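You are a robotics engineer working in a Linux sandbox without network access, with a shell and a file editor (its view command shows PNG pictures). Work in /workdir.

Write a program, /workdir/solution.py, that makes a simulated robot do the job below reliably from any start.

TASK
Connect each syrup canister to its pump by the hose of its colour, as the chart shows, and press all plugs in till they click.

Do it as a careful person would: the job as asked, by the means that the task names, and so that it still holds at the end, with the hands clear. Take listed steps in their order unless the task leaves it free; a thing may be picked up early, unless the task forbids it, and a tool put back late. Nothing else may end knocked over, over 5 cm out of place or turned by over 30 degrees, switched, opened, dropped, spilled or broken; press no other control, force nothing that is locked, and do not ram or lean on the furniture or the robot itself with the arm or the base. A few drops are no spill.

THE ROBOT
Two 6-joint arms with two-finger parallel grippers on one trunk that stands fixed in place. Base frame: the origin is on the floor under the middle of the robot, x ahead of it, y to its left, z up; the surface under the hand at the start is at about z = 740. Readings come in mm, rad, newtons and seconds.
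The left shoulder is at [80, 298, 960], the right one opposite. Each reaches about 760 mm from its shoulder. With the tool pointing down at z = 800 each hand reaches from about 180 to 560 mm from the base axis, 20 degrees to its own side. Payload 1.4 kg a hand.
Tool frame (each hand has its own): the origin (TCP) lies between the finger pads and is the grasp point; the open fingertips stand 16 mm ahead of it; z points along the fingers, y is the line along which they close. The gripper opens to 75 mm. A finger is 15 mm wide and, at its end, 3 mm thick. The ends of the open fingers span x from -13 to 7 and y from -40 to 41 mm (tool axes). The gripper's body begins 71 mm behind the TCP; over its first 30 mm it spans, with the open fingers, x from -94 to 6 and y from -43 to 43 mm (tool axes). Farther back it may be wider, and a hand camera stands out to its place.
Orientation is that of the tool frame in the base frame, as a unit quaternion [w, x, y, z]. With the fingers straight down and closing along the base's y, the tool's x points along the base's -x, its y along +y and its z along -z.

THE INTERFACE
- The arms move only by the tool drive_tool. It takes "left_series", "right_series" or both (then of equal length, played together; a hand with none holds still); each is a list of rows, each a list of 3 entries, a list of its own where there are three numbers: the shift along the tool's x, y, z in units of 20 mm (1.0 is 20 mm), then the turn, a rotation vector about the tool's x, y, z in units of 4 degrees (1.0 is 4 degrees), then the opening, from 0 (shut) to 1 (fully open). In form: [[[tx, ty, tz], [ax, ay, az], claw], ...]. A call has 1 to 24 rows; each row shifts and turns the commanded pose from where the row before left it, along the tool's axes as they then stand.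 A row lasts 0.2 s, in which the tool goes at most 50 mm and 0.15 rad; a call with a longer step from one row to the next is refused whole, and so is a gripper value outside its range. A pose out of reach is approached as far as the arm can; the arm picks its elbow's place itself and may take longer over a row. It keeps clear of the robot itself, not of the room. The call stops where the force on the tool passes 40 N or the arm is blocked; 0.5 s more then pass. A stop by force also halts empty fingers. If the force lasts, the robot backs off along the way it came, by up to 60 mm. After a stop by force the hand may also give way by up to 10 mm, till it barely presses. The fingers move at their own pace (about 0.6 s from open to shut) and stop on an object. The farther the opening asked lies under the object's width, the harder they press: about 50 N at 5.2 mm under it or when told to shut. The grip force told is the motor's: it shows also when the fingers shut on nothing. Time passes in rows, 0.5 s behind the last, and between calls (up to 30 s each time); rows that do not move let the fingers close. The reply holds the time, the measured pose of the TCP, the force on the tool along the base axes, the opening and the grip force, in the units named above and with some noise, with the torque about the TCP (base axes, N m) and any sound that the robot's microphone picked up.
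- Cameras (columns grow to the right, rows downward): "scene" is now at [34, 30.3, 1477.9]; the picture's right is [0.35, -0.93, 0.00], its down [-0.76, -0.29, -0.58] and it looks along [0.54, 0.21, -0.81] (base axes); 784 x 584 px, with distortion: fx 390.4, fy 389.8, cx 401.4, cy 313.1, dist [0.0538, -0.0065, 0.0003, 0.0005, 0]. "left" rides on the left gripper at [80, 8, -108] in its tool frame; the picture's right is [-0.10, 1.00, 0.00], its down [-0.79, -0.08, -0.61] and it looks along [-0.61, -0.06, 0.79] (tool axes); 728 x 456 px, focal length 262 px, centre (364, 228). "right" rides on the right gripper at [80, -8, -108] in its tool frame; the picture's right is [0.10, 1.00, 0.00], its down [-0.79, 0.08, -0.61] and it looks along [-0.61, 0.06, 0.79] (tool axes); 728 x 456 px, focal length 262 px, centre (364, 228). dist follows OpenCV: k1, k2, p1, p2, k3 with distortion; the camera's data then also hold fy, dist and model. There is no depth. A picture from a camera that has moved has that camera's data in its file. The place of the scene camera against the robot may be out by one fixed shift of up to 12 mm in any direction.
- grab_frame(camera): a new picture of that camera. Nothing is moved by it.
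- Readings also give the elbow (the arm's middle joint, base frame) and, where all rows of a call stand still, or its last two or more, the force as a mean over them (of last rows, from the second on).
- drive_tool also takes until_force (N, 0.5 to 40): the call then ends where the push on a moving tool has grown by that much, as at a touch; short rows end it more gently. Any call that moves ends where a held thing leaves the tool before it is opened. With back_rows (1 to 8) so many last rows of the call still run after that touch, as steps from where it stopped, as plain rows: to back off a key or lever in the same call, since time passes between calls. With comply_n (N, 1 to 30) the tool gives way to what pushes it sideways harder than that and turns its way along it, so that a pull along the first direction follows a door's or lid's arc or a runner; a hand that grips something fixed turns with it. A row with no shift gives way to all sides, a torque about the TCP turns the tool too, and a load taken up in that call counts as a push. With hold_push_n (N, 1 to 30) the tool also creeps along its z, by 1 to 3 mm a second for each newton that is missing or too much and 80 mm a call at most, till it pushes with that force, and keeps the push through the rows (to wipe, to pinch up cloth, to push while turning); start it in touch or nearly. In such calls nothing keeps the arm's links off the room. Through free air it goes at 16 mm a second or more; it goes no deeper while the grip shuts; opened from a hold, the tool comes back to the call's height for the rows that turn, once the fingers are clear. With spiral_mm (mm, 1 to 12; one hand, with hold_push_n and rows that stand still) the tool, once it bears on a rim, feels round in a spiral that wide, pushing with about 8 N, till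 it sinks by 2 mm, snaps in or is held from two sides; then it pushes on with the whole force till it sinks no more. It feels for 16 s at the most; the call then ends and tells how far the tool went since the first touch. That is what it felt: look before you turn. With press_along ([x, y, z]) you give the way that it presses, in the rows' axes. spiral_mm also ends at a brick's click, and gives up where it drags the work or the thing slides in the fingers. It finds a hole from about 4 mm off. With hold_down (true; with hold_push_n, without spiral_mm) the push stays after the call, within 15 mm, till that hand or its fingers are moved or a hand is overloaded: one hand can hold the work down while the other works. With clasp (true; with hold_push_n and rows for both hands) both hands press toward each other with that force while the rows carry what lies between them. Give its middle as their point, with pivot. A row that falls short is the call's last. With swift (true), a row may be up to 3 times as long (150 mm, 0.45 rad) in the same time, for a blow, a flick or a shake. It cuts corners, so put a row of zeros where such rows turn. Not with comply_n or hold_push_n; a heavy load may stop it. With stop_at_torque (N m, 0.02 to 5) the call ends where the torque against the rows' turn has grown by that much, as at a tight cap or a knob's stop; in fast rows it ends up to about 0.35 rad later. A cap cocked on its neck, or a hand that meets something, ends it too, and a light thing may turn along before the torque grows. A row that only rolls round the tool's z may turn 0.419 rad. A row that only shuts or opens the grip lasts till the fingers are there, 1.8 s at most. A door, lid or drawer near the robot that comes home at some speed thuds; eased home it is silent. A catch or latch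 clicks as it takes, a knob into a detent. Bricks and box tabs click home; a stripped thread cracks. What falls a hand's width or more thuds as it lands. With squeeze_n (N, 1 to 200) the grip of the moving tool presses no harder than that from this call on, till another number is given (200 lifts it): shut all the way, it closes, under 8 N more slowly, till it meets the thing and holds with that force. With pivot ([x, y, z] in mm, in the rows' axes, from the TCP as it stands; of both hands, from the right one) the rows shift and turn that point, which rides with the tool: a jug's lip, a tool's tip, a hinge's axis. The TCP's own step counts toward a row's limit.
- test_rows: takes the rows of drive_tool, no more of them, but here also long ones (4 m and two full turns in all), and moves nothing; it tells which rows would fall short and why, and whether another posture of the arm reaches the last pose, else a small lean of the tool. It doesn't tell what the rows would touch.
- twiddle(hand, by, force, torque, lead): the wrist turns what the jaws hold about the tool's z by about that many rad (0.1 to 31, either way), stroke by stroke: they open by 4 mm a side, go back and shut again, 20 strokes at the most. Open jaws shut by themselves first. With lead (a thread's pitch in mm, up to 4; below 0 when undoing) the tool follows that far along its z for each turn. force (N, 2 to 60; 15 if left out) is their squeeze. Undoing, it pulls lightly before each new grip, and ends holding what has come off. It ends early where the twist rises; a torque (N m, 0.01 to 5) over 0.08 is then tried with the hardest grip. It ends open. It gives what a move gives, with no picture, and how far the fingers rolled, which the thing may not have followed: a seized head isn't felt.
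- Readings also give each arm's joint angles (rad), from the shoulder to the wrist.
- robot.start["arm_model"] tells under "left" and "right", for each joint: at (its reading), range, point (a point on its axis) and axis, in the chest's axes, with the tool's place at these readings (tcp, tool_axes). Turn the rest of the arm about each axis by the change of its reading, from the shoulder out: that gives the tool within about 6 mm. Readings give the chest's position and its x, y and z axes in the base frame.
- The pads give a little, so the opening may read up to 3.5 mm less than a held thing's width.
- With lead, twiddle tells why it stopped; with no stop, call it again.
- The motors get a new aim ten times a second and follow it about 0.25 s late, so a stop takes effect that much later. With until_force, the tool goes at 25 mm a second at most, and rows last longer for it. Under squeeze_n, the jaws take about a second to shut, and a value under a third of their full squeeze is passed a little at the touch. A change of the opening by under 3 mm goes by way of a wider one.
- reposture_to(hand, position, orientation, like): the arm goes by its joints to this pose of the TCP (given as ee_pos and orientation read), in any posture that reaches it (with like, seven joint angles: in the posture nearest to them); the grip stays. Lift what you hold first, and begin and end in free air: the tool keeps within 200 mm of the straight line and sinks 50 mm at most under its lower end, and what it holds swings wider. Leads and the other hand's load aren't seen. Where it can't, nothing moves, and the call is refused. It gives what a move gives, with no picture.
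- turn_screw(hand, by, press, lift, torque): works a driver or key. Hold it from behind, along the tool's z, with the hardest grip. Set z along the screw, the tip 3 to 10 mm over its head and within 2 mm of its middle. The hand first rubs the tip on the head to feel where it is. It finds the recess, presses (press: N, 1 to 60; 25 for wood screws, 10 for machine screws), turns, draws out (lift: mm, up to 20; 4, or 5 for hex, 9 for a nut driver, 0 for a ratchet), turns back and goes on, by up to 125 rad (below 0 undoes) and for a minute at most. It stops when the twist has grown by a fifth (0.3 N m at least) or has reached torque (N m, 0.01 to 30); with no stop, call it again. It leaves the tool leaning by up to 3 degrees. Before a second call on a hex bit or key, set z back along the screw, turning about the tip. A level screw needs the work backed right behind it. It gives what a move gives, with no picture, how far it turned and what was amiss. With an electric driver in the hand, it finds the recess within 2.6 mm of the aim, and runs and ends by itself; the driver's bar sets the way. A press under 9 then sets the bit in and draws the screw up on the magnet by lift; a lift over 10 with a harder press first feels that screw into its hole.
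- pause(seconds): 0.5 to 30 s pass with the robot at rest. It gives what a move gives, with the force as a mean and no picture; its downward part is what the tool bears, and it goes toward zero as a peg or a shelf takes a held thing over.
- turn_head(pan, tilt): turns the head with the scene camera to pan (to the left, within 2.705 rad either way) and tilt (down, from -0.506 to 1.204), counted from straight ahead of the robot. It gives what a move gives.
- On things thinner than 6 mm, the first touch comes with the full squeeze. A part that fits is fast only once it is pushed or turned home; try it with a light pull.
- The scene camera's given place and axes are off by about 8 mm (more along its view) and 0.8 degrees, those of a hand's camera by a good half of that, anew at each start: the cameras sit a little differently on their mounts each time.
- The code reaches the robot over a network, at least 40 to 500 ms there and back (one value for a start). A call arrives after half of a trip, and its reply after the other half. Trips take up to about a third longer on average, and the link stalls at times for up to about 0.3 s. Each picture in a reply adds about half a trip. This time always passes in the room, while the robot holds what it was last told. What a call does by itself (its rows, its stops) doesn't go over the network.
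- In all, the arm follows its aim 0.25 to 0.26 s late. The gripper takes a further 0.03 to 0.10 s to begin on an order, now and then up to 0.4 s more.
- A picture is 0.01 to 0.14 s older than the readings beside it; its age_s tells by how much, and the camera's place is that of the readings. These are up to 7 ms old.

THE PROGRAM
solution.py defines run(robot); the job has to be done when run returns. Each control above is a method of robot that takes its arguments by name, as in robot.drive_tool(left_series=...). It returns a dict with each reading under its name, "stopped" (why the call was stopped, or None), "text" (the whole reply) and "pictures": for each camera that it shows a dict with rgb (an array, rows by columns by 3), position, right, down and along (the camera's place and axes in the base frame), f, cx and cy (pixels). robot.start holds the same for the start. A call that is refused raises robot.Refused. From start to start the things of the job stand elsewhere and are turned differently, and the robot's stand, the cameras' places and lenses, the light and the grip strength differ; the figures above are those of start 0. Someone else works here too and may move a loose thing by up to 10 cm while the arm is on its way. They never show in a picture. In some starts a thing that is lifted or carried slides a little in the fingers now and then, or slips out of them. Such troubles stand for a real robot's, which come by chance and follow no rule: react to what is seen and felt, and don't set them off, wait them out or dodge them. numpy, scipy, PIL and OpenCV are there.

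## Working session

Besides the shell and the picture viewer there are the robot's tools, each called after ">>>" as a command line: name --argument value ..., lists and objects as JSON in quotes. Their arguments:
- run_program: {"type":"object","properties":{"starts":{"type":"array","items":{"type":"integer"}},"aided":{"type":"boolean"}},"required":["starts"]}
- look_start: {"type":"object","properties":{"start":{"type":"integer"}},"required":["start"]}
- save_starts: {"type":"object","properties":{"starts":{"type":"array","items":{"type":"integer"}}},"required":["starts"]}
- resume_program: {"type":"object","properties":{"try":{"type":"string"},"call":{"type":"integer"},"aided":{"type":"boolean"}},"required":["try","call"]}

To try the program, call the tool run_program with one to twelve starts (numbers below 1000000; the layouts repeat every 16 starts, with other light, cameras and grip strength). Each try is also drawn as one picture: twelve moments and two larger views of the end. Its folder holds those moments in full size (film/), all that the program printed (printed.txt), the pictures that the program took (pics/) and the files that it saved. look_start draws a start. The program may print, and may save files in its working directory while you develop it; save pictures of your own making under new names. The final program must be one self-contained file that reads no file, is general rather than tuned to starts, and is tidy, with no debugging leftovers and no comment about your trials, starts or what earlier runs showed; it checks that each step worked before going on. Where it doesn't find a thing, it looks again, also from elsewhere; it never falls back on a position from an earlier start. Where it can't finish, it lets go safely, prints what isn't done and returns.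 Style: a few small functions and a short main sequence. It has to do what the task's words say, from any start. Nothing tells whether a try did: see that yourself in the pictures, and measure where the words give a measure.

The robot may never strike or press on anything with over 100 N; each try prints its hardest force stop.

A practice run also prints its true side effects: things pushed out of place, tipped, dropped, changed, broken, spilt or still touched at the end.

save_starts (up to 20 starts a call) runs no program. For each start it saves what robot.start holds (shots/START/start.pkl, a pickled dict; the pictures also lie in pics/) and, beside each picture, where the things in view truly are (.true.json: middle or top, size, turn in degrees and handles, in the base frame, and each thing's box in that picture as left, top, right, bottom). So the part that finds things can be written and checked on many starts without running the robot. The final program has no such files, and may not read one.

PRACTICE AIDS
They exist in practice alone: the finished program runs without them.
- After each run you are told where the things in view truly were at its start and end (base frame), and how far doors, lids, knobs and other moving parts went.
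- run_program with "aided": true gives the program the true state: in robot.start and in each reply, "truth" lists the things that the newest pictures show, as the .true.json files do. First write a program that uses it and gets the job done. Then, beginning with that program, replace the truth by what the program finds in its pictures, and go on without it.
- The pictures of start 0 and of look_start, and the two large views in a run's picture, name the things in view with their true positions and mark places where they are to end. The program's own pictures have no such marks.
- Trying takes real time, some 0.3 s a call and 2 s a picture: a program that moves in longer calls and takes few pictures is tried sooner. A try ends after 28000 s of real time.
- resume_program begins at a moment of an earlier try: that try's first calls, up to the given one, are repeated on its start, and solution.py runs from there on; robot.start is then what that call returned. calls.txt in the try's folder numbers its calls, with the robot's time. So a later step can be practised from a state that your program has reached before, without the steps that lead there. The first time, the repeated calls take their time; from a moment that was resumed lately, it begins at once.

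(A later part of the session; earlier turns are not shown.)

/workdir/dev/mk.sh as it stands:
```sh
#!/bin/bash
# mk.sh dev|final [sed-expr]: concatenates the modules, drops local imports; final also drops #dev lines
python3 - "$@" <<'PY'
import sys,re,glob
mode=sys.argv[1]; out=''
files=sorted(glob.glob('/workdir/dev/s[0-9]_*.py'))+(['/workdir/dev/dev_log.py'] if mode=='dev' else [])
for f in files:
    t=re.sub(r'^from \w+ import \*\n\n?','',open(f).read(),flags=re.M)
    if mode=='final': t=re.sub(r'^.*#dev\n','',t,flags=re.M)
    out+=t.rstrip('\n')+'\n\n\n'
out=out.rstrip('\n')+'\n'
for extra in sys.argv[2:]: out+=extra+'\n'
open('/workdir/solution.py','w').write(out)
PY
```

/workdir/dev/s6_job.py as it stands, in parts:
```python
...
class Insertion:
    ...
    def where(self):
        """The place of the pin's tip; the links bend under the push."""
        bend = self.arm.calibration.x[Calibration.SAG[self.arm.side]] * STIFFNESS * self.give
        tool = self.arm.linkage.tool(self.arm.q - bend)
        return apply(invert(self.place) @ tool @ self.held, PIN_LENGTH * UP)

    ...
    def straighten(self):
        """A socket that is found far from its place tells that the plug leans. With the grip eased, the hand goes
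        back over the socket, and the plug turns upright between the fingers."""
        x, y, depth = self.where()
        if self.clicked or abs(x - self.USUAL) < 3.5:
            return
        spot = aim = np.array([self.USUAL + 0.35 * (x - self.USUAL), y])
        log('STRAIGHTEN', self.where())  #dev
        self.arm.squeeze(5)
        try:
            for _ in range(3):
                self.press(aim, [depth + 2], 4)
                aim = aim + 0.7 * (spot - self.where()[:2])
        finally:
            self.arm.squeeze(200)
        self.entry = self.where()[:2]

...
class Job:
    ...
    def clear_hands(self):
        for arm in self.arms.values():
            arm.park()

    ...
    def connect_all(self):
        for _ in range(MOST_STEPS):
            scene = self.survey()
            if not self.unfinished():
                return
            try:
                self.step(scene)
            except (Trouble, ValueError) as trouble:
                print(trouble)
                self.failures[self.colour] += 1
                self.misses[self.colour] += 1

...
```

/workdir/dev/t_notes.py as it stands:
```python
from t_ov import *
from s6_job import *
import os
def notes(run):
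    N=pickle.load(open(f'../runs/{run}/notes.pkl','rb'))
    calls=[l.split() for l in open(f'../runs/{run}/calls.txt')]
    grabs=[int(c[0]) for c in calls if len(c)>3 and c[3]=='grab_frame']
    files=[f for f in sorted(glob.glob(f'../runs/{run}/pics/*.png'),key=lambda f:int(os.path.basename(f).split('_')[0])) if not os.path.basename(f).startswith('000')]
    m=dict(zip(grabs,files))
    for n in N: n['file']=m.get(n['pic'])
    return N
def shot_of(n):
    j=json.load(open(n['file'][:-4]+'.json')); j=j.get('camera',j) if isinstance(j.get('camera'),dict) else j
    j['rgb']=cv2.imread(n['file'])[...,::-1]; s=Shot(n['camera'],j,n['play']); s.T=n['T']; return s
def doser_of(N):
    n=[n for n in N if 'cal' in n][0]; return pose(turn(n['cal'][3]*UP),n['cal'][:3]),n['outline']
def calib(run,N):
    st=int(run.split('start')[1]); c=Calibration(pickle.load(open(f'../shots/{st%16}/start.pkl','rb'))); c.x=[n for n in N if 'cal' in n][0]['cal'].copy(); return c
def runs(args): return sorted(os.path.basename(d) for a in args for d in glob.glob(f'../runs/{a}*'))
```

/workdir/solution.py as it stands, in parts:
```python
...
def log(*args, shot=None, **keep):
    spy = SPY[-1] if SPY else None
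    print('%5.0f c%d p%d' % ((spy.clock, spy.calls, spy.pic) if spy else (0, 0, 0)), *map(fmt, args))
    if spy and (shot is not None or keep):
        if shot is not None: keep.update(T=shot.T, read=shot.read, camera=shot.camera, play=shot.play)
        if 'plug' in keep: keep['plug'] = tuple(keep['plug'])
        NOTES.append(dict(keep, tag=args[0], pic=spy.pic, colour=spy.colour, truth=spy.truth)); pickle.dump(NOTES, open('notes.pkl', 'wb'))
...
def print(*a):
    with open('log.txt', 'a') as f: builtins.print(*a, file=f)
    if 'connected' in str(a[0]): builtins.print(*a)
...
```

```bash
cd /workdir/dev; cat s5_arm.py; cat s4_planning.py
```

```text
from s4_planning import *

# ---------------------------------------------------------------- moving an arm

class Arm:
    """One arm. Postures are true joint angles; aims and readings are those that its motors know."""

    def __init__(self, robot, side, room):
        self.robot, self.side, self.room = robot, side, room
        self.linkage, self.calibration = room.linkage[side], room.calibration
        self.play, self.heard, self.claw = 0.0, "", 75.0
        self.note(robot.start)
        self.aim = self.reading

    def note(self, reply):
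        self.reply, self.opening = reply, reply[self.side + "_opening"]
        R = Rotation.from_quat(np.roll(reply[self.side + "_orientation"], -1)).as_matrix()
        self.reading = self.linkage.solve(pose(R, reply[self.side + "_ee_pos"]))
        heard = "".join(line for line in reply["text"].splitlines() if line.startswith("heard"))
        self.heard += heard
        if "pop" in heard:
            self.room.unsure.update(list(self.room.seated)[-1:])

    def error(self, q):
        return self.calibration.joint_error(self.side, q, self.play)

    @property
    def q(self):
        return self.reading + self.error(self.reading)

    @property
    def tool(self):
        return self.linkage.tool(self.q)

    def solve(self, tool):
        q = self.linkage.solve(tool)
        if self.linkage.margin(q) < -0.05:
            raise Trouble(f"the {self.side} arm cannot reach that pose")
        return q

    def drive(self, aims, pace=40.0):
        """Leads the motors through aims, with rows of at most pace mm."""
        aims = np.array([self.aim, *aims])
        steps = np.array([gap(self.linkage.tool(a), self.linkage.tool(b)) + (abs(a - b).max(),) for a, b in zip(aims, aims[1:])])
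        effort = np.cumsum(np.r_[0, (steps / [pace, 0.125, 0.18]).max(1) + 1e-6])
        ticks = np.linspace(0, effort[-1], int(effort[-1]) + 2)
        aims = np.column_stack([np.interp(ticks, effort, column) for column in aims.T])
        for first in range(0, len(aims) - 1, 24):
            self.send(aims[first:first + 25])

    def send(self, aims):
        poses = [self.linkage.tool(q) for q in aims]
        moves = [invert(A) @ B for A, B in zip(poses, poses[1:])]
        rows = [[list(D[:3, 3] / 20), list(np.degrees(turn_vector(D[:3, :3])) / 4), self.claw / 75] for D in moves]
        try:
            self.note(self.robot.drive_tool(**{self.side + "_series": rows}))
        except self.robot.Refused as refusal:
            raise Trouble(f"a move of the {self.side} arm was refused: {refusal}")
        swing = [d for d in aims[-1, 0] - aims[:, 0] if abs(d) > 0.004]
        self.aim, self.play = aims[-1], -np.radians(0.1) * np.sign(swing[-1]) if swing else self.play
        amiss = [line for line in self.reply["text"].splitlines() if "out of reach" in line or "leant on" in line]
        if self.reply["stopped"] or amiss:
            self.give_up(f"the {self.side} arm was stopped: {self.reply['stopped'] or amiss[0]}")

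    def give_up(self, reason):
        """Makes the pose that the arm has got to its commanded one, shuns it from now on, and reports the trouble."""
        self.aim, reply = self.reading, self.reply
        self.room.shunned[self.side].append(self.q)
        try:
            self.note(self.robot.reposture_to(hand=self.side, position=reply[self.side + "_ee_pos"],
                                              orientation=reply[self.side + "_orientation"], like=reply[self.side + "_joint angles"]))
        except self.robot.Refused:
            pass
        raise Trouble(reason)

    def follow(self, path, pace=40.0):
        """Moves through postures in free air."""
        if path is None:
            raise Trouble(f"the {self.side} arm finds no free way")
        self.drive([q - self.error(q) for q in path], pace)
        miss, twist = gap(self.tool, self.linkage.tool(path[-1]))
        if miss > 22 or twist > 0.15:
            log('SHORT', self.reading, self.aim, self.reply[self.side + '_ft_force'], self.reply[self.side + '_joint angles'])  #dev
            self.give_up(f"the {self.side} arm fell {miss:.0f} mm short")

    def travel(self, q, claw):
        self.claw = claw
        self.follow(self.room.route(self.side, self.q, q, min(claw, 50)))

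    def shift(self, *steps, pace=15.0):
        """Moves the hand by one shift after the other, turning it only where the wrist's range demands that."""
        path, key = [self.q], self.linkage.key(self.q)
        for step in steps:
            for part in np.linspace(0, 1, int(np.linalg.norm(step) / 20) + 2)[1:]:
                q = self.linkage.reach(path[-1], key + np.r_[part * step, 0, 0, 0])
                path += [q] if self.linkage.margin(q) > 0 else []
            key[:3] += step
        self.follow(path, pace)

    def settle(self, q, point):
        """Works against the joints' friction till a point of the tool is where it would be in the posture q."""
        for _ in range(4):
            if np.linalg.norm(self.linkage.jacobian(q, point) @ (q - self.q)) > 0.9:
                self.drive([self.aim + np.clip(q - self.q, -0.03, 0.03)])

    def grip(self, claw):
        if claw != self.claw:
            self.claw = claw
            self.drive([self.aim])

    def squeeze(self, force):
        self.note(self.robot.drive_tool(**{self.side + "_series": 3 * [[[0, 0, 0], [0, 0, 0], 0]]}, squeeze_n=force))

    def look(self):
        shot = Shot(self.side, self.robot.grab_frame(camera=self.side)["pictures"][self.side], self.play)
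        self.calibration.place(shot)
        return shot

    def way_back(self, tool):
        """The shift that draws the hand back along its fingers, from under the hoses, as far as there is room."""
        shifts = [-length * tool[:3, 2] for length in (80, 50, 25)]
        return next((s for s in shifts if self.room.strain(self.side, self.linkage.solve(shifted(tool, s)), 26) < np.inf), 15 * UP)

    def back_off(self):
        self.grip(max(self.claw, 26))
        self.shift(self.way_back(self.tool), 35 * UP)

    def park(self):
        """Lets go, and takes the hand back, up and aside, out of the scene camera's view."""
        out = 1 if self.side == "left" else -1
        q = self.solve(frame(-UP, [0, -out, 0], [110, 560 * out, 1010]))
        for move in 4 * [self.back_off, lambda: self.travel(q, self.claw)]:
            try:
                if abs(q - self.q).max() > 0.1:
                    move()
            except Trouble as trouble:
                print(trouble)
from s3_vision import *

# ---------------------------------------------------------------- planning

# The robot's own plate and the feet of its arms, as boxes in the base frame.
ROBOT = np.array([[[-250, -445, 790], [169, 445, 848]],
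                  [[0, 248, 848], [122, 352, 1005]], [[0, -352, 848], [122, -248, 1005]]])
FINGER = np.array([[4, 2, 14, 2], [-7, 2, 14, 2], [0, 6, -14, 6], [-33, 6, -17, 6], [-46, 8, -32, 8], [-3, 10, -42, 9],
                   [-31, 10, -45, 9], [-59, 10, -48, 9], [-72, 11, -63, 10], [-6, 12, -66, 12], [-85, 12, -79, 12]], float)
HAND = np.array([[-8, 30, -85, 14], [-8, -30, -85, 14], [-80, 30, -85, 14], [-80, -30, -85, 14],
                 [-44, 0, -115, 42], [-44, 0, -166, 40], [40, 0, -104, 15], [80, 0, -108, 22]], float)
FINGER_CORNERS = np.array([[6, 0, 16], [-9, 0, 16]])
HELD_OPENING, FULL_DEPTH, HOVER = 12.0, 5.7, 45.0

# Angles between the fingers and the pin, each with what speaks against it. A hose that has been handled stays bent,
# and fingers that slant over it would press on its hump and rock the plug back.
INSERTING_ANGLES = [(np.radians(a), c) for a, c in ((55, 0), (60, 0.5), (50, 0.5), (65, 2), (44, 1.5))]
STEEP_ANGLES = [(np.radians(a), c) for a, c in ((75, 0), (70, 1), (65, 3), (60, 4.5), (55, 5))]
MOVING_ANGLES = [(np.radians(a), c) for a, c in ((90, 0), (75, 0), (105, 0), (60, 0.3), (120, 0.5),
                                                  (-90, 0), (-75, 0), (-105, 0), (-60, 0.5), (-120, 0.5))]
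TWISTS = sorted(((skew / 18) ** 2 + abs(roll) / 80, np.radians(skew), np.radians(roll))
                for skew in (0, 10, -10, 20, -20, 30, -30) for roll in (0, 13, -13, 25, -25, 50, -50, 80, -80, 115, -115, 150, -150))

Hold = namedtuple("Hold", "cost place held q opening")
Plan = namedtuple("Plan", "cost side plug angle grasp goal seats")
NO_HOLD, NO_PLAN = Hold(np.inf, *[None] * 4), Plan(np.inf, *[None] * 6)


def cheapest(options, default=None):
    return min((o for o in options if o and o[0] < np.inf), key=lambda o: o[0], default=default)


def plug_in_hand(angle, depth=FULL_DEPTH):
    """A held plug's frame in the tool's: z runs along the pin, and x across it to the fingertips, depth beyond."""
    pin = np.array([np.sin(angle), 0, np.cos(angle)])
    deep = np.sign(angle) * np.array([-pin[2], 0, pin[0]])
    return frame(pin, deep, pin * ((FINGER_CORNERS @ pin).max() - 3.2) + deep * ((FINGER_CORNERS @ deep).max() - depth))


def box_gaps(points, boxes):
    """How far each point is from the nearest box; negative inside."""
    beyond = np.maximum(boxes[:, 0] - points[:, None], points[:, None] - boxes[:, 1])
    return (np.linalg.norm(np.maximum(beyond, 0), axis=2) + np.minimum(beyond.max(2), 0)).min(1)


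class Room:
    """What stands and lies round the arms."""

    def __init__(self, calibration):
        self.calibration, self.linkage = calibration, calibration.linkage
        self.outline, self.chart, self.bars = None, CANISTERS, None
        self.hoses, self.seated, self.loose_ends = {}, {}, {}
        self.unsure, self.snagged, self.bent = set(), set(), set()
        self.shunned, self.corrections = {side: [] for side in SIDES}, {colour: [] for colour in HUES}

    def map_out(self, scene):
        """Notes the table's edges and the chart's place; gives the chart's rows."""
        doser = self.calibration.doser
        self.outline, rows = find_table(scene, doser), chart_rows(scene, doser)
        self.chart, self.bars = chart_box(rows, doser, (-250, -250), (170, 72), 10), chart_box(rows, doser, (-73, -165), (73, 13), 10)
        return rows

    def sort_colours(self, shot):
        sort_colours(shot, self.calibration.doser, self.outline, self.bars)
        return shot

    def socket(self, number):
        return apply(self.calibration.doser, MARKS[number])

    def sockets_of(self, colour):
        return [number for number, own in self.seated.items() if own == colour]

    def arches(self):
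        """Points along the hoses that rise from sockets, to their other socket or to their loose end."""
        points = [[0, 0, -1e4]]
        for colour in HUES:
            ends = [self.socket(number) + 30 * UP for number in self.sockets_of(colour)]
            ends += [self.loose_ends[colour]] if len(ends) == 1 and colour in self.loose_ends else []
            for t in np.linspace(0, np.pi, 12) if len(ends) == 2 else []:
                rise = max(135 - 0.35 * np.linalg.norm(ends[0] - ends[1]), 40)
                points.append((ends[0] + ends[1]) / 2 + (ends[0] - ends[1]) / 2 * np.cos(t) + UP * rise * np.sin(t))
        return np.array(points)

    def thickets(self, carried=None):
        """Boxes in the doser's frame that hold whatever may rise from the sockets, but for the hose that is carried."""
        boxes = [HOUSING]
        for colour in set(self.seated.values()) - {carried}:
            ends = MARKS[self.sockets_of(colour)]
            low, high = ends.min(0), ends.max(0)
            if high[2] > 0:
                boxes.append([[-20, low[1] - 70, -1e3], [160, high[1] + 70, 155]])
            elif colour in self.loose_ends:
                line = np.linspace(low, apply(invert(self.calibration.doser), self.loose_ends[colour]), 10)[:7]
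                boxes += [[[x - 30, y - 30, -1e3], [x + 30, y + 30, z + 85]] for x, y, z in line]
            else:
                boxes.append([[-150, low[1] - 200, -1e3], [50, low[1] + 200, 85]])
        return np.array(boxes)

    def tangle(self, side, q, thickets):
        """How deep the arm gets among the hoses in a posture."""
        centres, radii, _ = self.balls(side, q, 40)
        return max(0, 15 - (box_gaps(apply(invert(self.calibration.doser), centres), thickets) - radii).min())

    def balls(self, side, q, opening):
        """Balls that fill the fingers, the hand and the forearm; the first four are the fingertips."""
        T, P, _ = self.linkage[side].chain(q)
        finger = FINGER + [0, opening / 2, 0, 0]
        hand = np.vstack([np.stack([finger, finger * [1, -1, 1, 1]], 1).reshape(-1, 4), HAND])
        wrist = apply(T, self.linkage[side].wrist)
        motor = wrist + 1.65 * (P[4] - wrist)
        rest = [motor, motor + 0.55 * (P[3] - wrist), P[3], (P[3] + P[2]) / 2]
        return np.vstack([apply(T, hand[:, :3]), *rest]), np.r_[hand[:, 3], 42, 42, 42, 38], P

    def refuses(self, side, q, opening, give=0.0):
        """Whether the robot would not go to the aim that brings about a posture, for it goes by its readings."""
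        aim = q - self.calibration.joint_error(side, q) + give
        centres, radii, _ = self.balls(side, aim, opening)
        return self.linkage[side].margin(aim) < 0 or (box_gaps(centres, ROBOT) - radii).min() < 4

    def strain(self, side, q, opening, wish=15.0, arches=None):
        """0 for a posture with room to spare, more for a tight one, and infinite for one that cannot be."""
        margin = self.linkage[side].margin(q)
        if margin < 0.04:
            return np.inf
        centres, radii, P = self.balls(side, q, opening)
        plugs = [MARKS[number] + [[-7, -7, 0], [7, 7, 32]] for number in self.seated]
        own = box_gaps(centres, ROBOT)
        gaps = np.minimum(own, box_gaps(apply(invert(self.calibration.doser), centres),
                                        np.array([HOUSING, CANISTERS, RACK, self.chart] + plugs)))
        gaps[:-2] = np.minimum(gaps[:-2], distances(centres[:-2], np.linspace(P[1], P[2], 6)).min(1) - 42)
        gaps, heights = gaps - radii, centres[:, 2] - radii - self.calibration.table
        if gaps[4:].min() < 2 or gaps.min() < -1 or heights.min() < -3.5:
            return np.inf
        if (margin < 0.12 or (own - radii).min() < 45) and self.refuses(side, q, opening):
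            return np.inf
        cost = 2 * max(0, 1 - margin / 0.3) ** 2 + (np.maximum(0, 1 - np.minimum(gaps, heights)[4:] / wish) ** 2).sum()
        cost += 3 * sum(abs(q - other).max() < 0.2 for other in self.shunned[side])
        if arches is not None:
            cost += 0.3 * np.clip(1 - (distances(centres, arches).min(1) - radii) / 30, 0, 2).sum()
        return cost

    def clutter(self, plug, colour):
        """How much other hoses and the table's edge speak against gripping a plug where it lies."""
        others = np.vstack([np.full((1, 3), 1e4)] + [p for c, p in self.hoses.items() if c != colour])
        along, _, aside = apply(invert(frame(np.cross(plug.pin, UP), plug.pin, plug.centre)), others).T
        nearest = np.hypot(np.maximum(abs(along + 8) - 16, 0), aside).min()
        return 8 * np.clip(1.5 - nearest / 16, 0, 1) + max(0, 2 - room_on_table(self.outline, plug.centre) / 25) ** 2

    def bend(self, plug, colour):
        """Whether a hose that lies free curves to the left (1) or to the right (-1) as seen from before its plug."""
        points = apply(invert(lying(plug)), self.hoses[colour])
        return -1 if points[np.linalg.norm(points, axis=1) < 130, 1].sum() > 0 else 1

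    def peril(self, point):
        """How much speaks against a hose's end at a point: the table's edge, and the robot's plate that hides it."""
        return max(0, 3 - room_on_table(self.outline, point) / 20) ** 2 + max(0, ROBOT[0, 1, 0] + 45 - point[0]) / 8

    def sweep(self, side, a, keys, b):
        """Postures that lead from a through the keys to b, with the TCP going straight from each to the next."""
        linkage, path = self.linkage[side], [a]
        keys = [linkage.key(a), *keys, linkage.key(b)]
        for u, v in zip(keys, keys[1:]):
            for key in np.linspace(u, v, int(max(np.linalg.norm((v - u)[:3]) / 35, abs(v - u)[3:].max() / 0.25)) + 2)[1:]:
                path.append(linkage.reach(path[-1], key))
                if path[-1] is None:
                    return None
        return path + [b]

    def rated(self, side, path, opening, cost=0.0, carried=None):
        """A path with its cost."""
        if path is None:
            return None
        thickets = self.thickets(carried)
        for q in path[1:-1]:
            cost += 0.15 + self.strain(side, q, opening, 45) / 3 + self.tangle(side, q, thickets) / (30 if carried else 8)
            if cost == np.inf:
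                return None
        return cost, path

    def route(self, side, a, b, opening):
        """A free way for the empty hand: direct, or up, round the arm's foot and down."""
        linkage = self.linkage[side]
        keys = np.linspace(linkage.key(a), linkage.key(b), 5)
        x, y = (keys[[0, -1], :2] - linkage.base[:2]).T
        bearings, radii = np.linspace(*np.arctan2(y, x), 5), np.linspace(*np.hypot(x, y), 5)
        paths = [list(np.linspace(a, b, int(abs(a - b).max() / 0.08) + 2))]
        for height, limits in itertools.product((130, 200, 270, 330), ((0, 1e3), (340, 480))):
            out = np.r_[radii[0], np.clip(radii[1:-1], *limits), radii[-1]]
            round_ = linkage.base[:2] + (out * [np.cos(bearings), np.sin(bearings)]).T
            paths.append(self.sweep(side, a, np.c_[round_, np.maximum(keys[:, 2], self.calibration.table + height), keys[:, 3:]], b))
        best = cheapest(self.rated(side, path, opening) for path in paths)


def hold(room, side, held, place, opening, cost=0.0, arches=None):
    """How the hand would hold a plug at a place; it must also be able to come down to it."""
    tool, linkage = place @ invert(held), room.linkage[side]
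    q = linkage.solve(tool)
    cost += room.strain(side, q, opening, arches=arches)
    for height, wider in ((HOVER, 12), (30, 6), (15, 0)):
        if cost < np.inf:
            cost += room.strain(side, linkage.solve(shifted(tool, height * UP)), opening + wider) / 5
    return Hold(cost, place, held, q, opening)


def hover_tool(hold_):
    return shifted(hold_.place @ invert(hold_.held), HOVER * UP)


def lying(plug, skew=0.0, roll=0.0):
    """The frame in which to grip a plug from above. Skew fingers squeeze it forward, so they take it farther ahead."""
    pin = turn(skew * UP) @ plug.pin
    return frame(pin, -UP, plug.centre + 6 * (pin - plug.pin) + 5 * abs(skew) * pin) @ pose(turn(roll * UP), np.zeros(3))


def plan_grasp(room, side, plug, angle):
    """The best way to take a plug. A hand that leans aside reaches less deep, for one finger meets the table first.
    Over a plug that stands, it opens wide to pass the hose."""
    on_top = box_gaps(apply(invert(room.calibration.doser), [plug.centre - 20 * UP]), HOUSING[None])[0] < 0
    best, height = NO_HOLD, max(plug.centre[2] - room.calibration.table - on_top * (DOSER_HEIGHT + 2.5), 4 if on_top else 6.5)
    for cost, skew, roll in TWISTS:
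        if cost >= best.cost:
            break
        place = lying(plug, skew, roll)
        depth = min(FULL_DEPTH, (height - 9 * abs(place[2, 1])) / max(-place[2, 0], 0.1))
        if depth > 2.8 and place[2, 0] < 0.35:
            for opening, more in [(40, 0), (22, 0.8)] if plug.pin[2] < -0.4 else [(22, 0)]:
                best = cheapest([best, hold(room, side, plug_in_hand(angle, depth), place, opening + 22 * abs(skew),
                                            cost + more + 0.4 * (FULL_DEPTH - depth) * (1 + FULL_DEPTH - depth))], best)
    return best


def plan_seat(room, side, socket, angle):
    """The best way to hold a plug in a socket, and to press it."""
    arches, ahead, held, linkage = room.arches(), room.calibration.doser[:3, 0], plug_in_hand(angle), room.linkage[side]
    seats = [hold(room, side, held, frame(-UP, turn(bearing * UP) @ ahead, room.socket(socket) + GRIP_FRONT * UP),
                  26, bearing ** 2 / 2, arches) for bearing in np.radians(np.arange(-105, 106, 15))]
    for seat in sorted((s for s in seats if s.cost < np.inf), key=lambda s: s.cost):
        if not any(room.refuses(side, seat.q, HELD_OPENING, linkage.give(seat.q, held, force)) for force in (10, 22)):
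            return seat
    return NO_HOLD


class Planner:
    """Plans how a plug of a colour gets into the first of its open sockets: straight away, or by way of a stage,
    which is a better place on the table. The anchor is the socket in which the hose's other end sits."""

    def __init__(self, room, colour, sockets):
        self.room, self.colour, self.doser = room, colour, room.calibration.doser
        self.socket, self.last = sockets[0], sockets[-1]
        self.anchor = next(map(room.socket, room.sockets_of(colour)), None)
        self.onward = Planner(room, colour, sockets[1:]) if sockets[1:] else None
        self.seat = functools.cache(lambda side, angle: plan_seat(room, side, self.socket, angle))

    def direct(self, plug, sides, only=None):
        best, humped = NO_PLAN, self.colour in self.room.bent and plug.pin[2] > -0.4
        for side, (angle, cost) in itertools.product(sides, STEEP_ANGLES if humped else INSERTING_ANGLES):
            seat = self.seat(side, angle) if only in (None, angle) else NO_HOLD
            if cost + seat.cost < best.cost:
                grasp = plan_grasp(self.room, side, plug, angle)
                plan = Plan(cost + seat.cost + grasp.cost, side, plug, angle, grasp, seat._replace(held=grasp.held), True)
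                best = cheapest([best, plan], best)
        return best

    def ease(self, plug):
        """The cost of taking a plug from a place to the socket, with 12 mm to spare toward the doser."""
        angle = INSERTING_ANGLES[0][0]
        place = shifted(lying(plug), 12 * self.doser[:3, 0])
        return min(hold(self.room, side, plug_in_hand(angle), place, 26, self.seat(side, angle).cost).cost for side in SIDES)

    def stages(self):
        """Places before the doser from which a plug is easily taken, best first."""
        stages, middle = [], 0 if self.anchor is None else apply(invert(self.doser), self.anchor)[1]
        for x, y, yaw in itertools.product((-110, -135, -160), np.arange(-330, 331, 30), np.radians(np.arange(90, 271, 22.5))):
            local = Plug(np.array([x, middle + y, 6.5 - DOSER_HEIGHT]), heading(yaw), 1)
            plug = Plug(apply(self.doser, local.centre), self.doser[:3, :3] @ local.pin, 1)
            if self.anchor is None:
                hose = local.centre - np.outer([90, 180, 270], local.pin)
                cost = 2 * (box_gaps(hose, np.array([HOUSING, CANISTERS])).min() < 30)
                cost += max(0, 2 - room_on_table(self.room.outline, apply(self.doser, hose[-1])) / 70) ** 2
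            else:
                out = (plug.centre - self.anchor) * [1, 1, 0]
                cost = ((np.linalg.norm(out) - 185) / 25) ** 2 + 8 * (1 - unit(out) @ plug.pin)
            if cost < 4:
                stages.append((cost + self.ease(plug) + self.room.clutter(plug, self.colour) / 2, plug))
        return sorted((s for s in stages if s[0] < np.inf), key=lambda s: s[0])

    def staging(self, side, plug, angle, grasp, cost=0.0, best=NO_PLAN):
        """The plan that lays a plug down at a stage, if it is better than the best so far."""
        for ease, stage in self.stages:
            if cost + grasp.cost + ease >= best.cost:
                break
            if np.linalg.norm(stage.centre - plug.centre) > 25 or stage.pin @ plug.pin < 0.9:
                goal = hold(self.room, side, grasp.held, lying(stage), 26)
                best = cheapest([best, Plan(cost + grasp.cost + ease + goal.cost, side, plug, angle, grasp, goal, False)], best)
        return best

    def best(self, plug, sides=SIDES):
        best = self.direct(plug, sides)
        for side, (angle, cost) in itertools.product(sides, MOVING_ANGLES + INSERTING_ANGLES[2::2]):
            if 5.5 + cost < best.cost:
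                best = self.staging(side, plug, angle, plan_grasp(self.room, side, plug, angle), 5 + cost, best)
        return best

    def revised(self, plan, plug):
        """The plan for a plug that is now known better; it keeps its angle if that still does."""
        same = self.direct(plug, [plan.side], plan.angle) if plan.seats else NO_PLAN
        return same if same.cost < plan.cost + 0.5 else self.best(plug, [plan.side])

    def pulling(self, socket):
        """The plan that takes a plug out of a socket and lays it down."""
        best, plug = NO_PLAN, Plug(self.room.socket(socket) + GRIP_FRONT * UP, -UP, 1)
        for side, (angle, cost) in itertools.product(SIDES, INSERTING_ANGLES):
            best = self.staging(side, plug, angle, plan_seat(self.room, side, socket, angle), cost, best)
        return best

    def landings(self, bend):
        """Where the loose end may come down when the first plug is seated, each with its cost: on the side to which
        the hose curves. Its spring then takes that end outward, till it stands on its pin."""
        room, socket, options = self.room, self.room.socket(self.socket) * [1, 1, 0] + (self.room.calibration.table + 15) * UP, []
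        for x, y in ((-115, 190), (-130, 170), (-145, 150), (-160, 130), (-175, 110)):
            outs = [self.doser[:3, :3] @ heading(bend * (np.arctan2(y + 50, x + 35) + stray)) for stray in (-0.3, -0.1, 0.1)]
            costs = [min(self.onward.ease(Plug(socket + 262 * out, unit(out - UP), 1)), 8) + room.peril(socket + 262 * out) for out in outs]
            options.append((np.mean(costs), socket + self.doser[:3, :3] @ [x, bend * y, 0], -bend * self.doser[:3, 1]))
        return options

    def outlook(self, plug):
        """The cost of the second end, if this plug is the first."""
        return min(cost for cost, _, _ in self.landings(self.room.bend(plug, self.colour))) if self.onward else 0

    def trails(self, plan, a, b, bend):
        """Ways that lift a loose hose clear of the table and lay it out behind the held plug."""
        linkage, table, place = self.room.linkage[plan.side], self.room.calibration.table, plan.goal.place
        start, end = linkage.key(a), linkage.key(b)
        x, y, _ = apply(invert(self.doser), start[:3])
        front, pin = apply(self.doser, [min(x, -150), y, 0]), (linkage.tool(a) @ plan.grasp.held)[:3, 2]
        landings = self.landings(bend) if plan.seats else [(c, apply(place, -s * UP), place[:3, 2]) for c, s in ((0, 230), (2, 160))]
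        for (cost, spot, way), height, share in itertools.product(landings, (280, 240, 200), (1, 0.6)):
            keys = [linkage.key_for(frame(direction, -UP, np.r_[point[:2], table + height]) @ invert(plan.grasp.held))
                    for direction, point in ((pin + 0.8 * way, front), (share * way + (1 - share) * pin, spot + 100 * way))]
            over = linkage.reach(b, keys[1])
            if over is not None:
                short = np.linalg.norm(linkage.key(over)[:3] - keys[1][:3])
                astray = 1 - unit((linkage.tool(over) @ plan.grasp.held)[:3, 2] * [1, 1, 0]) @ way
                over_hand = max(0, -unit(spot - place[:3, 3]) @ place[:3, 0] - 0.7)
                halfway = (keys[1] + end) / 2
                if plan.seats:
                    halfway[:2] += 0.2 * (keys[1] - end)[:2]
                halfway[2] = max(halfway[2] - 30, end[2] + 30)
                yield cost + (280 - height) / 20 + 3 * astray + short / 15 + 8 * over_hand, keys + [halfway]

    def swings(self, plan, a, b):
        """Ways that do not stretch a hose whose other end is connected."""
        start, end = (self.room.linkage[plan.side].key(q) for q in (a, b))
        for pull, height in itertools.product((0.15, 0.35, 0.5), (215, 235) if plan.seats else (80, 130, 180)):
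            keys = np.array([start, end])
            keys[0, :2] += pull * (self.anchor - start[:3])[:2]
            keys[:, 2] = np.maximum(keys[:, 2], min(start[2] + 20, self.room.calibration.table + 215))
            keys[:, 2] = np.maximum(keys[:, 2], self.room.calibration.table + height)
            yield max(0, distances(keys[:, :3], self.anchor[None] + 30 * UP).max() - 215) / 10, keys

    def unhook(self, side, a):
        """A way that draws a hose up from between the canisters, where it may be caught, and brings it forward."""
        linkage, over = self.room.linkage[side], self.room.socket(self.last)
        start, front = linkage.key(a), over - 240 * self.doser[:3, 0]
        for height, bearing in itertools.product(self.room.calibration.table + np.array([430, 390, 350]), (0, -0.6, 0.6)):
            tool = frame(turn(bearing * UP) @ (over - linkage.base) * [1, 1, 0] - 200 * UP, -UP, np.r_[over[:2], height])
            keys = [start + [0, 0, 150, 0, 0, 0], linkage.key_for(tool), linkage.key_for(pose(tool[:3, :3], np.r_[front[:2], height]))]
            end = linkage.reach(a, keys[-1])
            if end is not None and self.room.rated(side, self.room.sweep(side, a, keys[:-1], end), HELD_OPENING):
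                return self.room.sweep(side, a, keys[:-1], end)
        return [a]

    def carry(self, plan, a, bend):
        """The way of the held plug from the posture a to the hover over its goal."""
        b = self.room.linkage[plan.side].solve(hover_tool(plan.goal))
        best = np.inf, None, None
        for cost, keys in sorted(self.trails(plan, a, b, bend) if self.anchor is None else self.swings(plan, a, b), key=lambda o: o[0]):
            if 2 * cost + 5 < best[0]:
                rated = self.room.rated(plan.side, self.room.sweep(plan.side, a, keys, b), HELD_OPENING, 2 * cost, self.colour)
                best = cheapest([best, rated and (*rated, keys)], best)
        log('landing', bend, best[1] and (best[2][-2][:3] - plan.goal.place[:3, 3]).round(), round(best[0], 1))  #dev
        return best[1]
```

```bash
cd /workdir/dev; cat dev_log.py ev.py show.sh; cat t_job.py
```

```text
import pickle, time
np.set_printoptions(precision=2, suppress=True, linewidth=220)
MOST_STEPS = 28
SPY, NOTES = [], []
def fmt(a):
    if isinstance(a, Plug): return 'Plug(%s yaw %.0f dip %.0f q %.2f)' % (a.centre.round(1), np.degrees(np.arctan2(a.pin[1], a.pin[0])), -np.degrees(np.arcsin(a.pin[2])), a.quality)
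    if isinstance(a, Plan):
        if a.goal is None: return 'None'
        d = a.goal.place[:3, 0 if a.seats else 2]
        return 'Plan(%s %s a%.0f cost %.1f g %.1f open %.0f roll %.0f s %.1f goal %s dir %.0f)' % ('direct' if a.seats else 'STAGE', a.side, np.degrees(a.angle), a.cost, a.grasp.cost, a.grasp.opening, np.degrees(np.arcsin(a.grasp.place[2, 1])), a.goal.cost, a.goal.place[:2, 3].round(), np.degrees(np.arctan2(d[1], d[0])))
    if isinstance(a, list): return '[' + ', '.join(map(fmt, a)) + ']'
    return str(a)
def log(*args, shot=None, **keep):
    spy = SPY[-1] if SPY else None
    print('%5.0f c%d p%d' % ((spy.clock, spy.calls, spy.pic) if spy else (0, 0, 0)), *map(fmt, args))
    if spy and (shot is not None or keep):
        if shot is not None: keep.update(T=shot.T, read=shot.read, camera=shot.camera, play=shot.play)
        if 'plug' in keep: keep['plug'] = tuple(keep['plug'])
        NOTES.append(dict(keep, tag=args[0], pic=spy.pic, colour=spy.colour, truth=spy.truth)); pickle.dump(NOTES, open('notes.pkl', 'wb'))
class Spy:
    def __init__(self, robot):
        self.robot, self.start, self.Refused = robot, robot.start, robot.Refused
        self.clock = self.calls = self.pic = 0; self.colour = ''; self.truth = None; SPY.append(self)
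    def __getattr__(self, name):
        def call(**kw):
            r = getattr(self.robot, name)(**kw); self.calls += 1; self.clock = r.get('clock', self.clock)
            odd = [l for l in r['text'].split('\n') if l and not l.startswith(('stops so far', 'left_', 'right_', 'chest', 'head pan', 'clock', 'left joints', 'right joints'))]
            if name == 'grab_frame':
                self.pic = self.calls; self.truth = r.get('truth')
                t = [(t['centre'], t['yaw'], t['tilt']) for t in self.truth or [] if t['name'] == self.colour + ' hose plug']
                if t: print('          truth', kw['camera'], t)
                odd = [l for l in odd if 'heard' in l]
            if odd or r.get('stopped'): print('          !!', name, r.get('stopped'), odd)
            return r
        return call
import builtins
def print(*a):
    with open('log.txt', 'a') as f: builtins.print(*a, file=f)
    if 'connected' in str(a[0]): builtins.print(*a)
import sys,re,glob
# compact event list of runs
for run in sys.argv[1:]:
  for d in sorted(glob.glob(f'/workdir/runs/{run}*')):
    import os,shutil
    if os.path.exists(d+'/log.txt'): shutil.copy(d+'/log.txt',d+'/printed.txt')
    print('=====',d.split('/')[-1]); cur=''; n=0; last=''; F=''
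    for l in open(d+'/printed.txt'):
        l=l.rstrip()
        m=re.match(r'\s*(\d+) c(\d+) p(\d+) (\w+) ?(.*)',l)
        if m:
            t,c,p,tag,rest=m.groups()
            if tag=='CHOSEN':
                if cur: print(cur)
                w=rest.split(); cur=f'{t}s p{p} {w[0]} {w[1]} '; n=0
            elif tag=='revised': plan=re.sub(r'Plan\(|\)|goal.*\]|open \d+|cost |s [\d.]+ ','',rest)
            elif tag=='top': plug=re.sub(r'view Plug\(|\)|\.\d+(?=[ \]])|\.(?=[ \]])','',rest)
            elif tag=='shut': cur+=f'{plug} {plan} o{rest.split()[0]} '
            elif tag=='hover': cur+=f'h{p} m{len(rest[1:rest.index("]")].split())} out{rest.split()[-1]} '
            elif tag=='probe': n+=1
            elif tag=='press': F=rest.split()[0]
            elif tag=='SEATED': print(re.sub(' +',' ',cur+f'probes {n} F{F} OK')); cur=''
            elif tag.isupper(): cur+=f' {tag} {rest[:60]} '
        elif 'truth' not in l and "['heard: snap']" not in l and 'stops so far' not in l.replace("None ['stops","X") .replace('X so far','stops so far') or ('!!' in l and 'None' not in l):
            if l!=last: print(re.sub(' +',' ',cur),'->',l.strip()[:170]); cur=''
            last=l
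show () 
{ 
    grep -v "^ *!! .*stops so far: [0-9]'\]" runs/$1/printed.txt | awk -v a=$2 -v b=$3 '{ if ($1+0>=a && $1 ~ /^[0-9]+$/) on=1; if ($1+0>b && $1 ~ /^[0-9]+$/) on=0; if (on) print }' | cut -c1-190 | sed 's/  */ /g';
    echo
}
from t_plan import *
from s6_job import *
import s6_job, s4_planning
exec(open('dev_log.py').read())
s4_planning.log=s6_job.log=lambda *a,**k:None
class Mock:
    def __init__(s,start): s.start=start
def prof(room,side,path):
    if not path: return 'NOWAY'
    th=room.thickets(); return '%d:%s'%(len(path),','.join('%d'%room.tangle(side,q,th) for q in path if room.tangle(side,q,th)>15))
for st in map(int,sys.argv[1:]):
    try: c,sc,room=world(st)
    except Trouble as e: print(st,e); continue
    start=pickle.load(open(f'../shots/{st}/start.pkl','rb'))
    arms={s:Arm(Mock(start),s,room) for s in SIDES}
    park={s:arms[s].solve(frame(-UP,[0,-o,0],[110,560*o,1010])) for s,o in zip(SIDES,(1,-1))}
    def away(plan):
        arm=arms[plan.side]; tool=plan.goal.place@invert(plan.goal.held); q=arm.linkage.solve(shifted(tool,arm.way_back(tool)+35*UP))
        return prof(room,plan.side,room.route(plan.side,q,park[plan.side],30)) if q is not None else 'far'
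    print(st,c.x[:2].round())
    for col,pump,lid in JOB:
        t=time.time(); pl=Planner(room,col,[pump,lid]); ps=[p for p in loose_plugs(room,sc,col) if p.pin[0]<0]
        plan=pl.best(ps[0]) if ps else NO_PLAN
        if plan.cost<np.inf:
            arm=arms[plan.side]; arm.reading=park[plan.side]; sv=side_view(arm,plan); a=arm.solve(hover_tool(plan.grasp)); bend=room.bend(ps[0],col)
            path=pl.carry(plan,a,bend); high=pl.unhook(plan.side,a); more=pl.carry(plan,high[-1],bend)
            print('  ',col[:3],plan.seats and 'd' or 'STAGE',plan.side[0],'%.1f'%plan.cost,'carry',path and len(path),len(high),int(max(arm.linkage.tool(q)[2,3] for q in high)),more and len(more),end=' ')
            room.seated[pump]=col; room.hoses[col]=room.hoses[col][:0]
            if plan.seats:
                print('away',away(plan),end=' ')
                out=c.doser[:3,:3]@heading(bend*np.radians(110)); plug=Plug(room.socket(pump)*[1,1,0]+(c.table+15)*UP+255*out,unit(out-UP),1)
                pl=Planner(room,col,[lid]); plan=pl.best(plug); room.loose_ends={col:plug.centre}
                if plan.cost<np.inf:
                    arm=arms[plan.side]; arm.reading=park[plan.side]; sv=side_view(arm,plan); a=arm.solve(hover_tool(plan.grasp))
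                    print('| B',plan.side[0],plan.seats and 'd' or 'STAGE','%.1f'%plan.cost,prof(room,plan.side,room.route(plan.side,park[plan.side],sv,40)),prof(room,plan.side,room.route(plan.side,sv,a,40)),end=' ')
                    room.loose_ends={}; path=pl.carry(plan,a,0); room.seated[lid]=col; print('carry',path and len(path),'away',away(plan) if plan.seats else '',end='')
                else: print('B none',end='')
            print(' %.0fs'%(time.time()-t))
        else: print('  ',col,'none',len(ps))
        room.seated[pump]=room.seated[lid]=col; room.loose_ends={}
```

```bash
cd /workdir/dev; cat t_entry.py; python3 t_entry.py 016 019 2>&1 | tail -40
```

```text
from t_notes import *
import re
rows=[]
for run in runs(sys.argv[1:]):
    txt=open(f'../runs/{run}/printed.txt').read().split('\n')
    N=notes(run)
    for n in N:
        if n['tag']!='hover': continue
        L=[l for l in txt if ' p%d '%n['pic'] in l]
        vec=lambda s:[float(v) for v in s.split()]
        seq=[]
        for l in L:
            if ' probe ' in l: seq.append(('probe',vec(re.findall(r'\[([^\]]*)\]',l)[1]),vec(re.findall(r'\[([^\]]*)\]',l)[0])))
            elif ' press ' in l: seq.append(('press',vec(re.findall(r'\[([^\]]*)\]',l)[0]),l.endswith('True')))
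            elif ' regrip ' in l: seq.append(('regrip',))
        if not seq: continue
        last=max(i for i,s in enumerate(seq) if s[0]=='probe'); k=sum(s[0]=='probe' for s in seq)
        ok=any('SEATED' in l for l in L)
        P=n['tool']@n['held']
        t=min([t for t in n['truth'] or [] if t['name']==n['colour']+' hose plug' and np.linalg.norm(np.array(t['centre'])-P[:3,3])<45],key=lambda t:np.linalg.norm(np.array(t['centre'])-P[:3,3]),default={'tilt':-1})
        slides=[np.array(seq[i+1][1])-np.array(seq[i][2]+[0]) for i in range(last) if seq[i][0]=='probe']
        out=float([l for l in L if ' hover ' in l][0].split()[-1])
        rows.append((k,ok,*seq[last+1][1],t['tilt'],out,sum(s[0]=='regrip' for s in seq),len(seq)-last-1,run,n['pic'],np.round(np.mean(slides,0),1) if slides else ''))
E=np.array([r[2:4] for r in rows if r[1]]); print(len(rows),len(E),E.mean(0),E.std(0),np.percentile(E,[1,5,25,75,95,99],axis=0).T)
for r in sorted(rows,key=lambda r:r[2]):
    if r[0]>3 or not r[1] or abs(r[2]-1.5)>3.5 or r[7] or abs(r[6])>3.5: print('probes %d ok %d entry %.1f %.1f %.1f tilt %d out %.1f regrips %d presses %d'%r[:9],*r[9:])
probes 16 ok 0 entry -3.0 -2.7 0.6 tilt 22 out 1.2 regrips 0 presses 1 016_start6 499 [ 4.  -1.3  0.1]
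probes 5 ok 1 entry -2.8 -0.1 8.3 tilt 1 out 1.0 regrips 0 presses 3 016_start11 190 [ 0.4 -1.7  2. ]
probes 7 ok 1 entry -2.7 -2.3 8.1 tilt -1 out 0.5 regrips 0 presses 3 019_start15 203 [-0.3 -1.3  1.1]
probes 3 ok 1 entry -2.2 -0.4 7.4 tilt -1 out 1.0 regrips 0 presses 3 016_start11 332 [ 0.6 -1.3  1.9]
probes 4 ok 1 entry -2.2 -2.1 7.3 tilt -1 out -0.2 regrips 0 presses 4 016_start14 229 [1.7 0.  1.6]
probes 1 ok 0 entry -0.7 -1.8 8.1 tilt 36 out 0.0 regrips 0 presses 5 019_start2 680 
probes 1 ok 1 entry 0.0 -0.9 7.7 tilt 6 out 0.5 regrips 1 presses 11 016_start11 291 
probes 1 ok 1 entry 0.3 0.8 7.4 tilt 2 out 0.5 regrips 1 presses 8 019_start6 260 
probes 2 ok 1 entry 0.4 -0.8 7.6 tilt 1 out 0.2 regrips 1 presses 8 019_start15 364 [2.8 0.9 1.6]
probes 1 ok 1 entry 0.4 0.0 7.6 tilt 11 out 1.0 regrips 1 presses 8 019_start1 253 
probes 3 ok 1 entry 0.5 -2.3 5.5 tilt 1 out -1.0 regrips 2 presses 18 019_start13 244 [ 2.7 -0.7 -0.8]
probes 1 ok 1 entry 0.6 0.2 7.0 tilt 11 out -0.5 regrips 1 presses 8 019_start0 134 
probes 2 ok 1 entry 0.9 -2.4 7.2 tilt 0 out 0.0 regrips 1 presses 8 016_start14 168 [1.8 1.6 2.2]
probes 1 ok 0 entry 1.1 -2.2 3.5 tilt 5 out 0.8 regrips 1 presses 8 016_start11 395 
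probes 3 ok 0 entry 1.3 -0.2 2.3 tilt 27 out -1.0 regrips 0 presses 3 019_start2 717 [4.2 1.5 1. ]
probes 1 ok 1 entry 1.4 1.0 7.2 tilt 1 out 3.8 regrips 0 presses 2 019_start0 225 
probes 16 ok 0 entry 1.5 0.1 -0.3 tilt 1 out -6.8 regrips 0 presses 1 019_start2 345 [ 6.   2.8 -2.1]
probes 1 ok 1 entry 1.6 -2.5 6.7 tilt 2 out -0.8 regrips 1 presses 8 019_start13 338 
probes 1 ok 1 entry 1.6 0.6 7.0 tilt 2 out -0.5 regrips 1 presses 8 019_start0 475 
probes 16 ok 0 entry 1.7 2.0 -8.2 tilt 15 out 0.0 regrips 0 presses 1 019_start2 532 [ 1.5 -2.6 -8.8]
probes 1 ok 1 entry 1.7 0.6 7.1 tilt 4 out 4.8 regrips 0 presses 4 016_start9 545 
probes 1 ok 1 entry 1.8 -0.4 7.7 tilt 1 out 4.0 regrips 0 presses 2 019_start15 338 
probes 1 ok 1 entry 2.2 -2.1 7.9 tilt 3 out 4.0 regrips 0 presses 2 019_start15 67 
probes 7 ok 1 entry 2.9 1.4 7.3 tilt 1 out 1.0 regrips 0 presses 3 016_start13 272 [0.5 2.7 0.2]
probes 4 ok 1 entry 3.5 0.1 5.6 tilt -1 out 1.2 regrips 0 presses 3 019_start1 290 [ 1.5 -0.5 -0.9]
probes 1 ok 0 entry 3.7 -0.2 4.0 tilt 59 out -2.5 regrips 1 presses 8 016_start6 569 
probes 1 ok 0 entry 4.5 1.7 3.0 tilt 27 out 2.0 regrips 0 presses 3 019_start2 755 
probes 1 ok 1 entry 4.8 -0.8 3.5 tilt 15 out 6.0 regrips 1 presses 14 019_start0 635 
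probes 1 ok 1 entry 4.8 -2.0 5.8 tilt 4 out -2.5 regrips 1 presses 13 019_start6 416 
probes 1 ok 1 entry 5.1 -0.3 4.5 tilt 8 out -1.2 regrips 1 presses 9 019_start15 90 
probes 7 ok 1 entry 5.2 1.8 6.2 tilt 1 out -0.5 regrips 0 presses 3 016_start13 637 [ 1.9  2.9 -0.5]
probes 12 ok 1 entry 5.8 -1.0 6.5 tilt 7 out -0.5 regrips 0 presses 6 019_start15 273 [3.4 0.8 1.1]
probes 1 ok 1 entry 5.9 0.6 3.4 tilt 13 out 0.0 regrips 1 presses 9 016_start9 265 
probes 16 ok 0 entry 6.3 2.3 1.4 tilt 14 out 7.2 regrips 0 presses 1 019_start2 603 [ 0.8 -1.9  1.2]
probes 11 ok 1 entry 6.8 0.9 5.6 tilt 3 out -0.5 regrips 0 presses 3 016_start13 140 [ 3.9  1.7 -0.6]
probes 8 ok 0 entry 7.7 1.6 6.0 tilt 5 out 5.8 regrips 1 presses 13 019_start2 958 [1.7 0.1 1. ]
probes 12 ok 1 entry 8.9 2.5 5.8 tilt 6 out -1.5 regrips 0 presses 5 016_start14 81 [ 2.1  1.3 -0.1]
probes 7 ok 1 entry 9.5 -1.8 2.4 tilt 16 out 0.0 regrips 1 presses 14 019_start0 565 [ 4.5 -1.7 -0.1]
probes 13 ok 1 entry 9.7 2.3 4.3 tilt 14 out 5.0 regrips 2 presses 16 019_start2 784 [3.5 2.9 0.6]
probes 1 ok 0 entry 10.5 0.2 2.4 tilt 17 out 1.8 regrips 0 presses 5 019_start0 533 
```

```bash
cd /workdir/dev; python3 - <<'E'
p='s6_job.py'; t=open(p).read()
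t=t.replace('''        """A socket that is found far from its place tells that the plug leans. With the grip eased, the hand goes
        back over the socket, and the plug turns upright between the fingers."""
        x, y, depth = self.where()
        if self.clicked or abs(x - self.USUAL) < 3.5:
''','''        """A socket that is found far ahead tells that the plug leans back. With the grip eased, the hand goes back
        over the socket, and the plug turns upright between the fingers."""
        x, y, depth = self.where()
        if self.clicked or x < self.USUAL + 3.5:
''')
t=t.replace('''            except (Trouble, ValueError) as trouble:
                print(trouble)
''','''            except Exception as trouble:
                if not isinstance(trouble, Trouble): log('CRASH', __import__('traceback').format_exc())  #dev
                print(trouble)
''')
t=t.replace('''    except Trouble as trouble:
        print(trouble)
    job.clear_hands()''','''    except Exception as trouble:
        if not isinstance(trouble, Trouble): log('CRASH', __import__('traceback').format_exc())  #dev
        print(trouble)
    job.clear_hands()''')
open(p,'w').write(t)
E
./mk.sh dev "MOST_STEPS=30"; python3 -m py_compile ../solution.py && echo ok; timeout 500 python3 t_job.py 3 2>&1 | tail -8; ls ../runs | tail -30 | tr '\n' ' '
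```

```text
ok
Traceback (most recent call last):
  File "/workdir/dev/t_job.py", line 27, in <module>
    print('  ',col[:3],plan.seats and 'd' or 'STAGE',plan.side[0],'%.1f'%plan.cost,'carry',path and len(path),len(high),int(max(arm.linkage.tool(q)[2,3] for q in high)),more and len(more),end=' ')
    ~~~~~^^^^^^^^^^^^^^^^^^^^^^^^^^^^^^^^^^^^^^^^^^^^^^^^^^^^^^^^^^^^^^^^^^^^^^^^^^^^^^^^^^^^^^^^^^^^^^^^^^^^^^^^^^^^^^^^^^^^^^^^^^^^^^^^^^^^^^^^^^^^^^^^^^^^^^^^^^^^^^^^^^^^^^^^^^^^^^^^^^^^^^^^^^^
TypeError: print() got an unexpected keyword argument 'end'
012_start5 012_start8 013_start4 014_start10 014_start12 014_start3 014_start5 014_start7 014_start8 015_start0 015_start1 015_start2 016_start11 016_start13 016_start14 016_start4 016_start6 016_start9 017_start6 018_start13 019_start0 019_start1 019_start13 019_start15 019_start2 019_start6 020_start0 021_start0 022_start0 023_start0 
```

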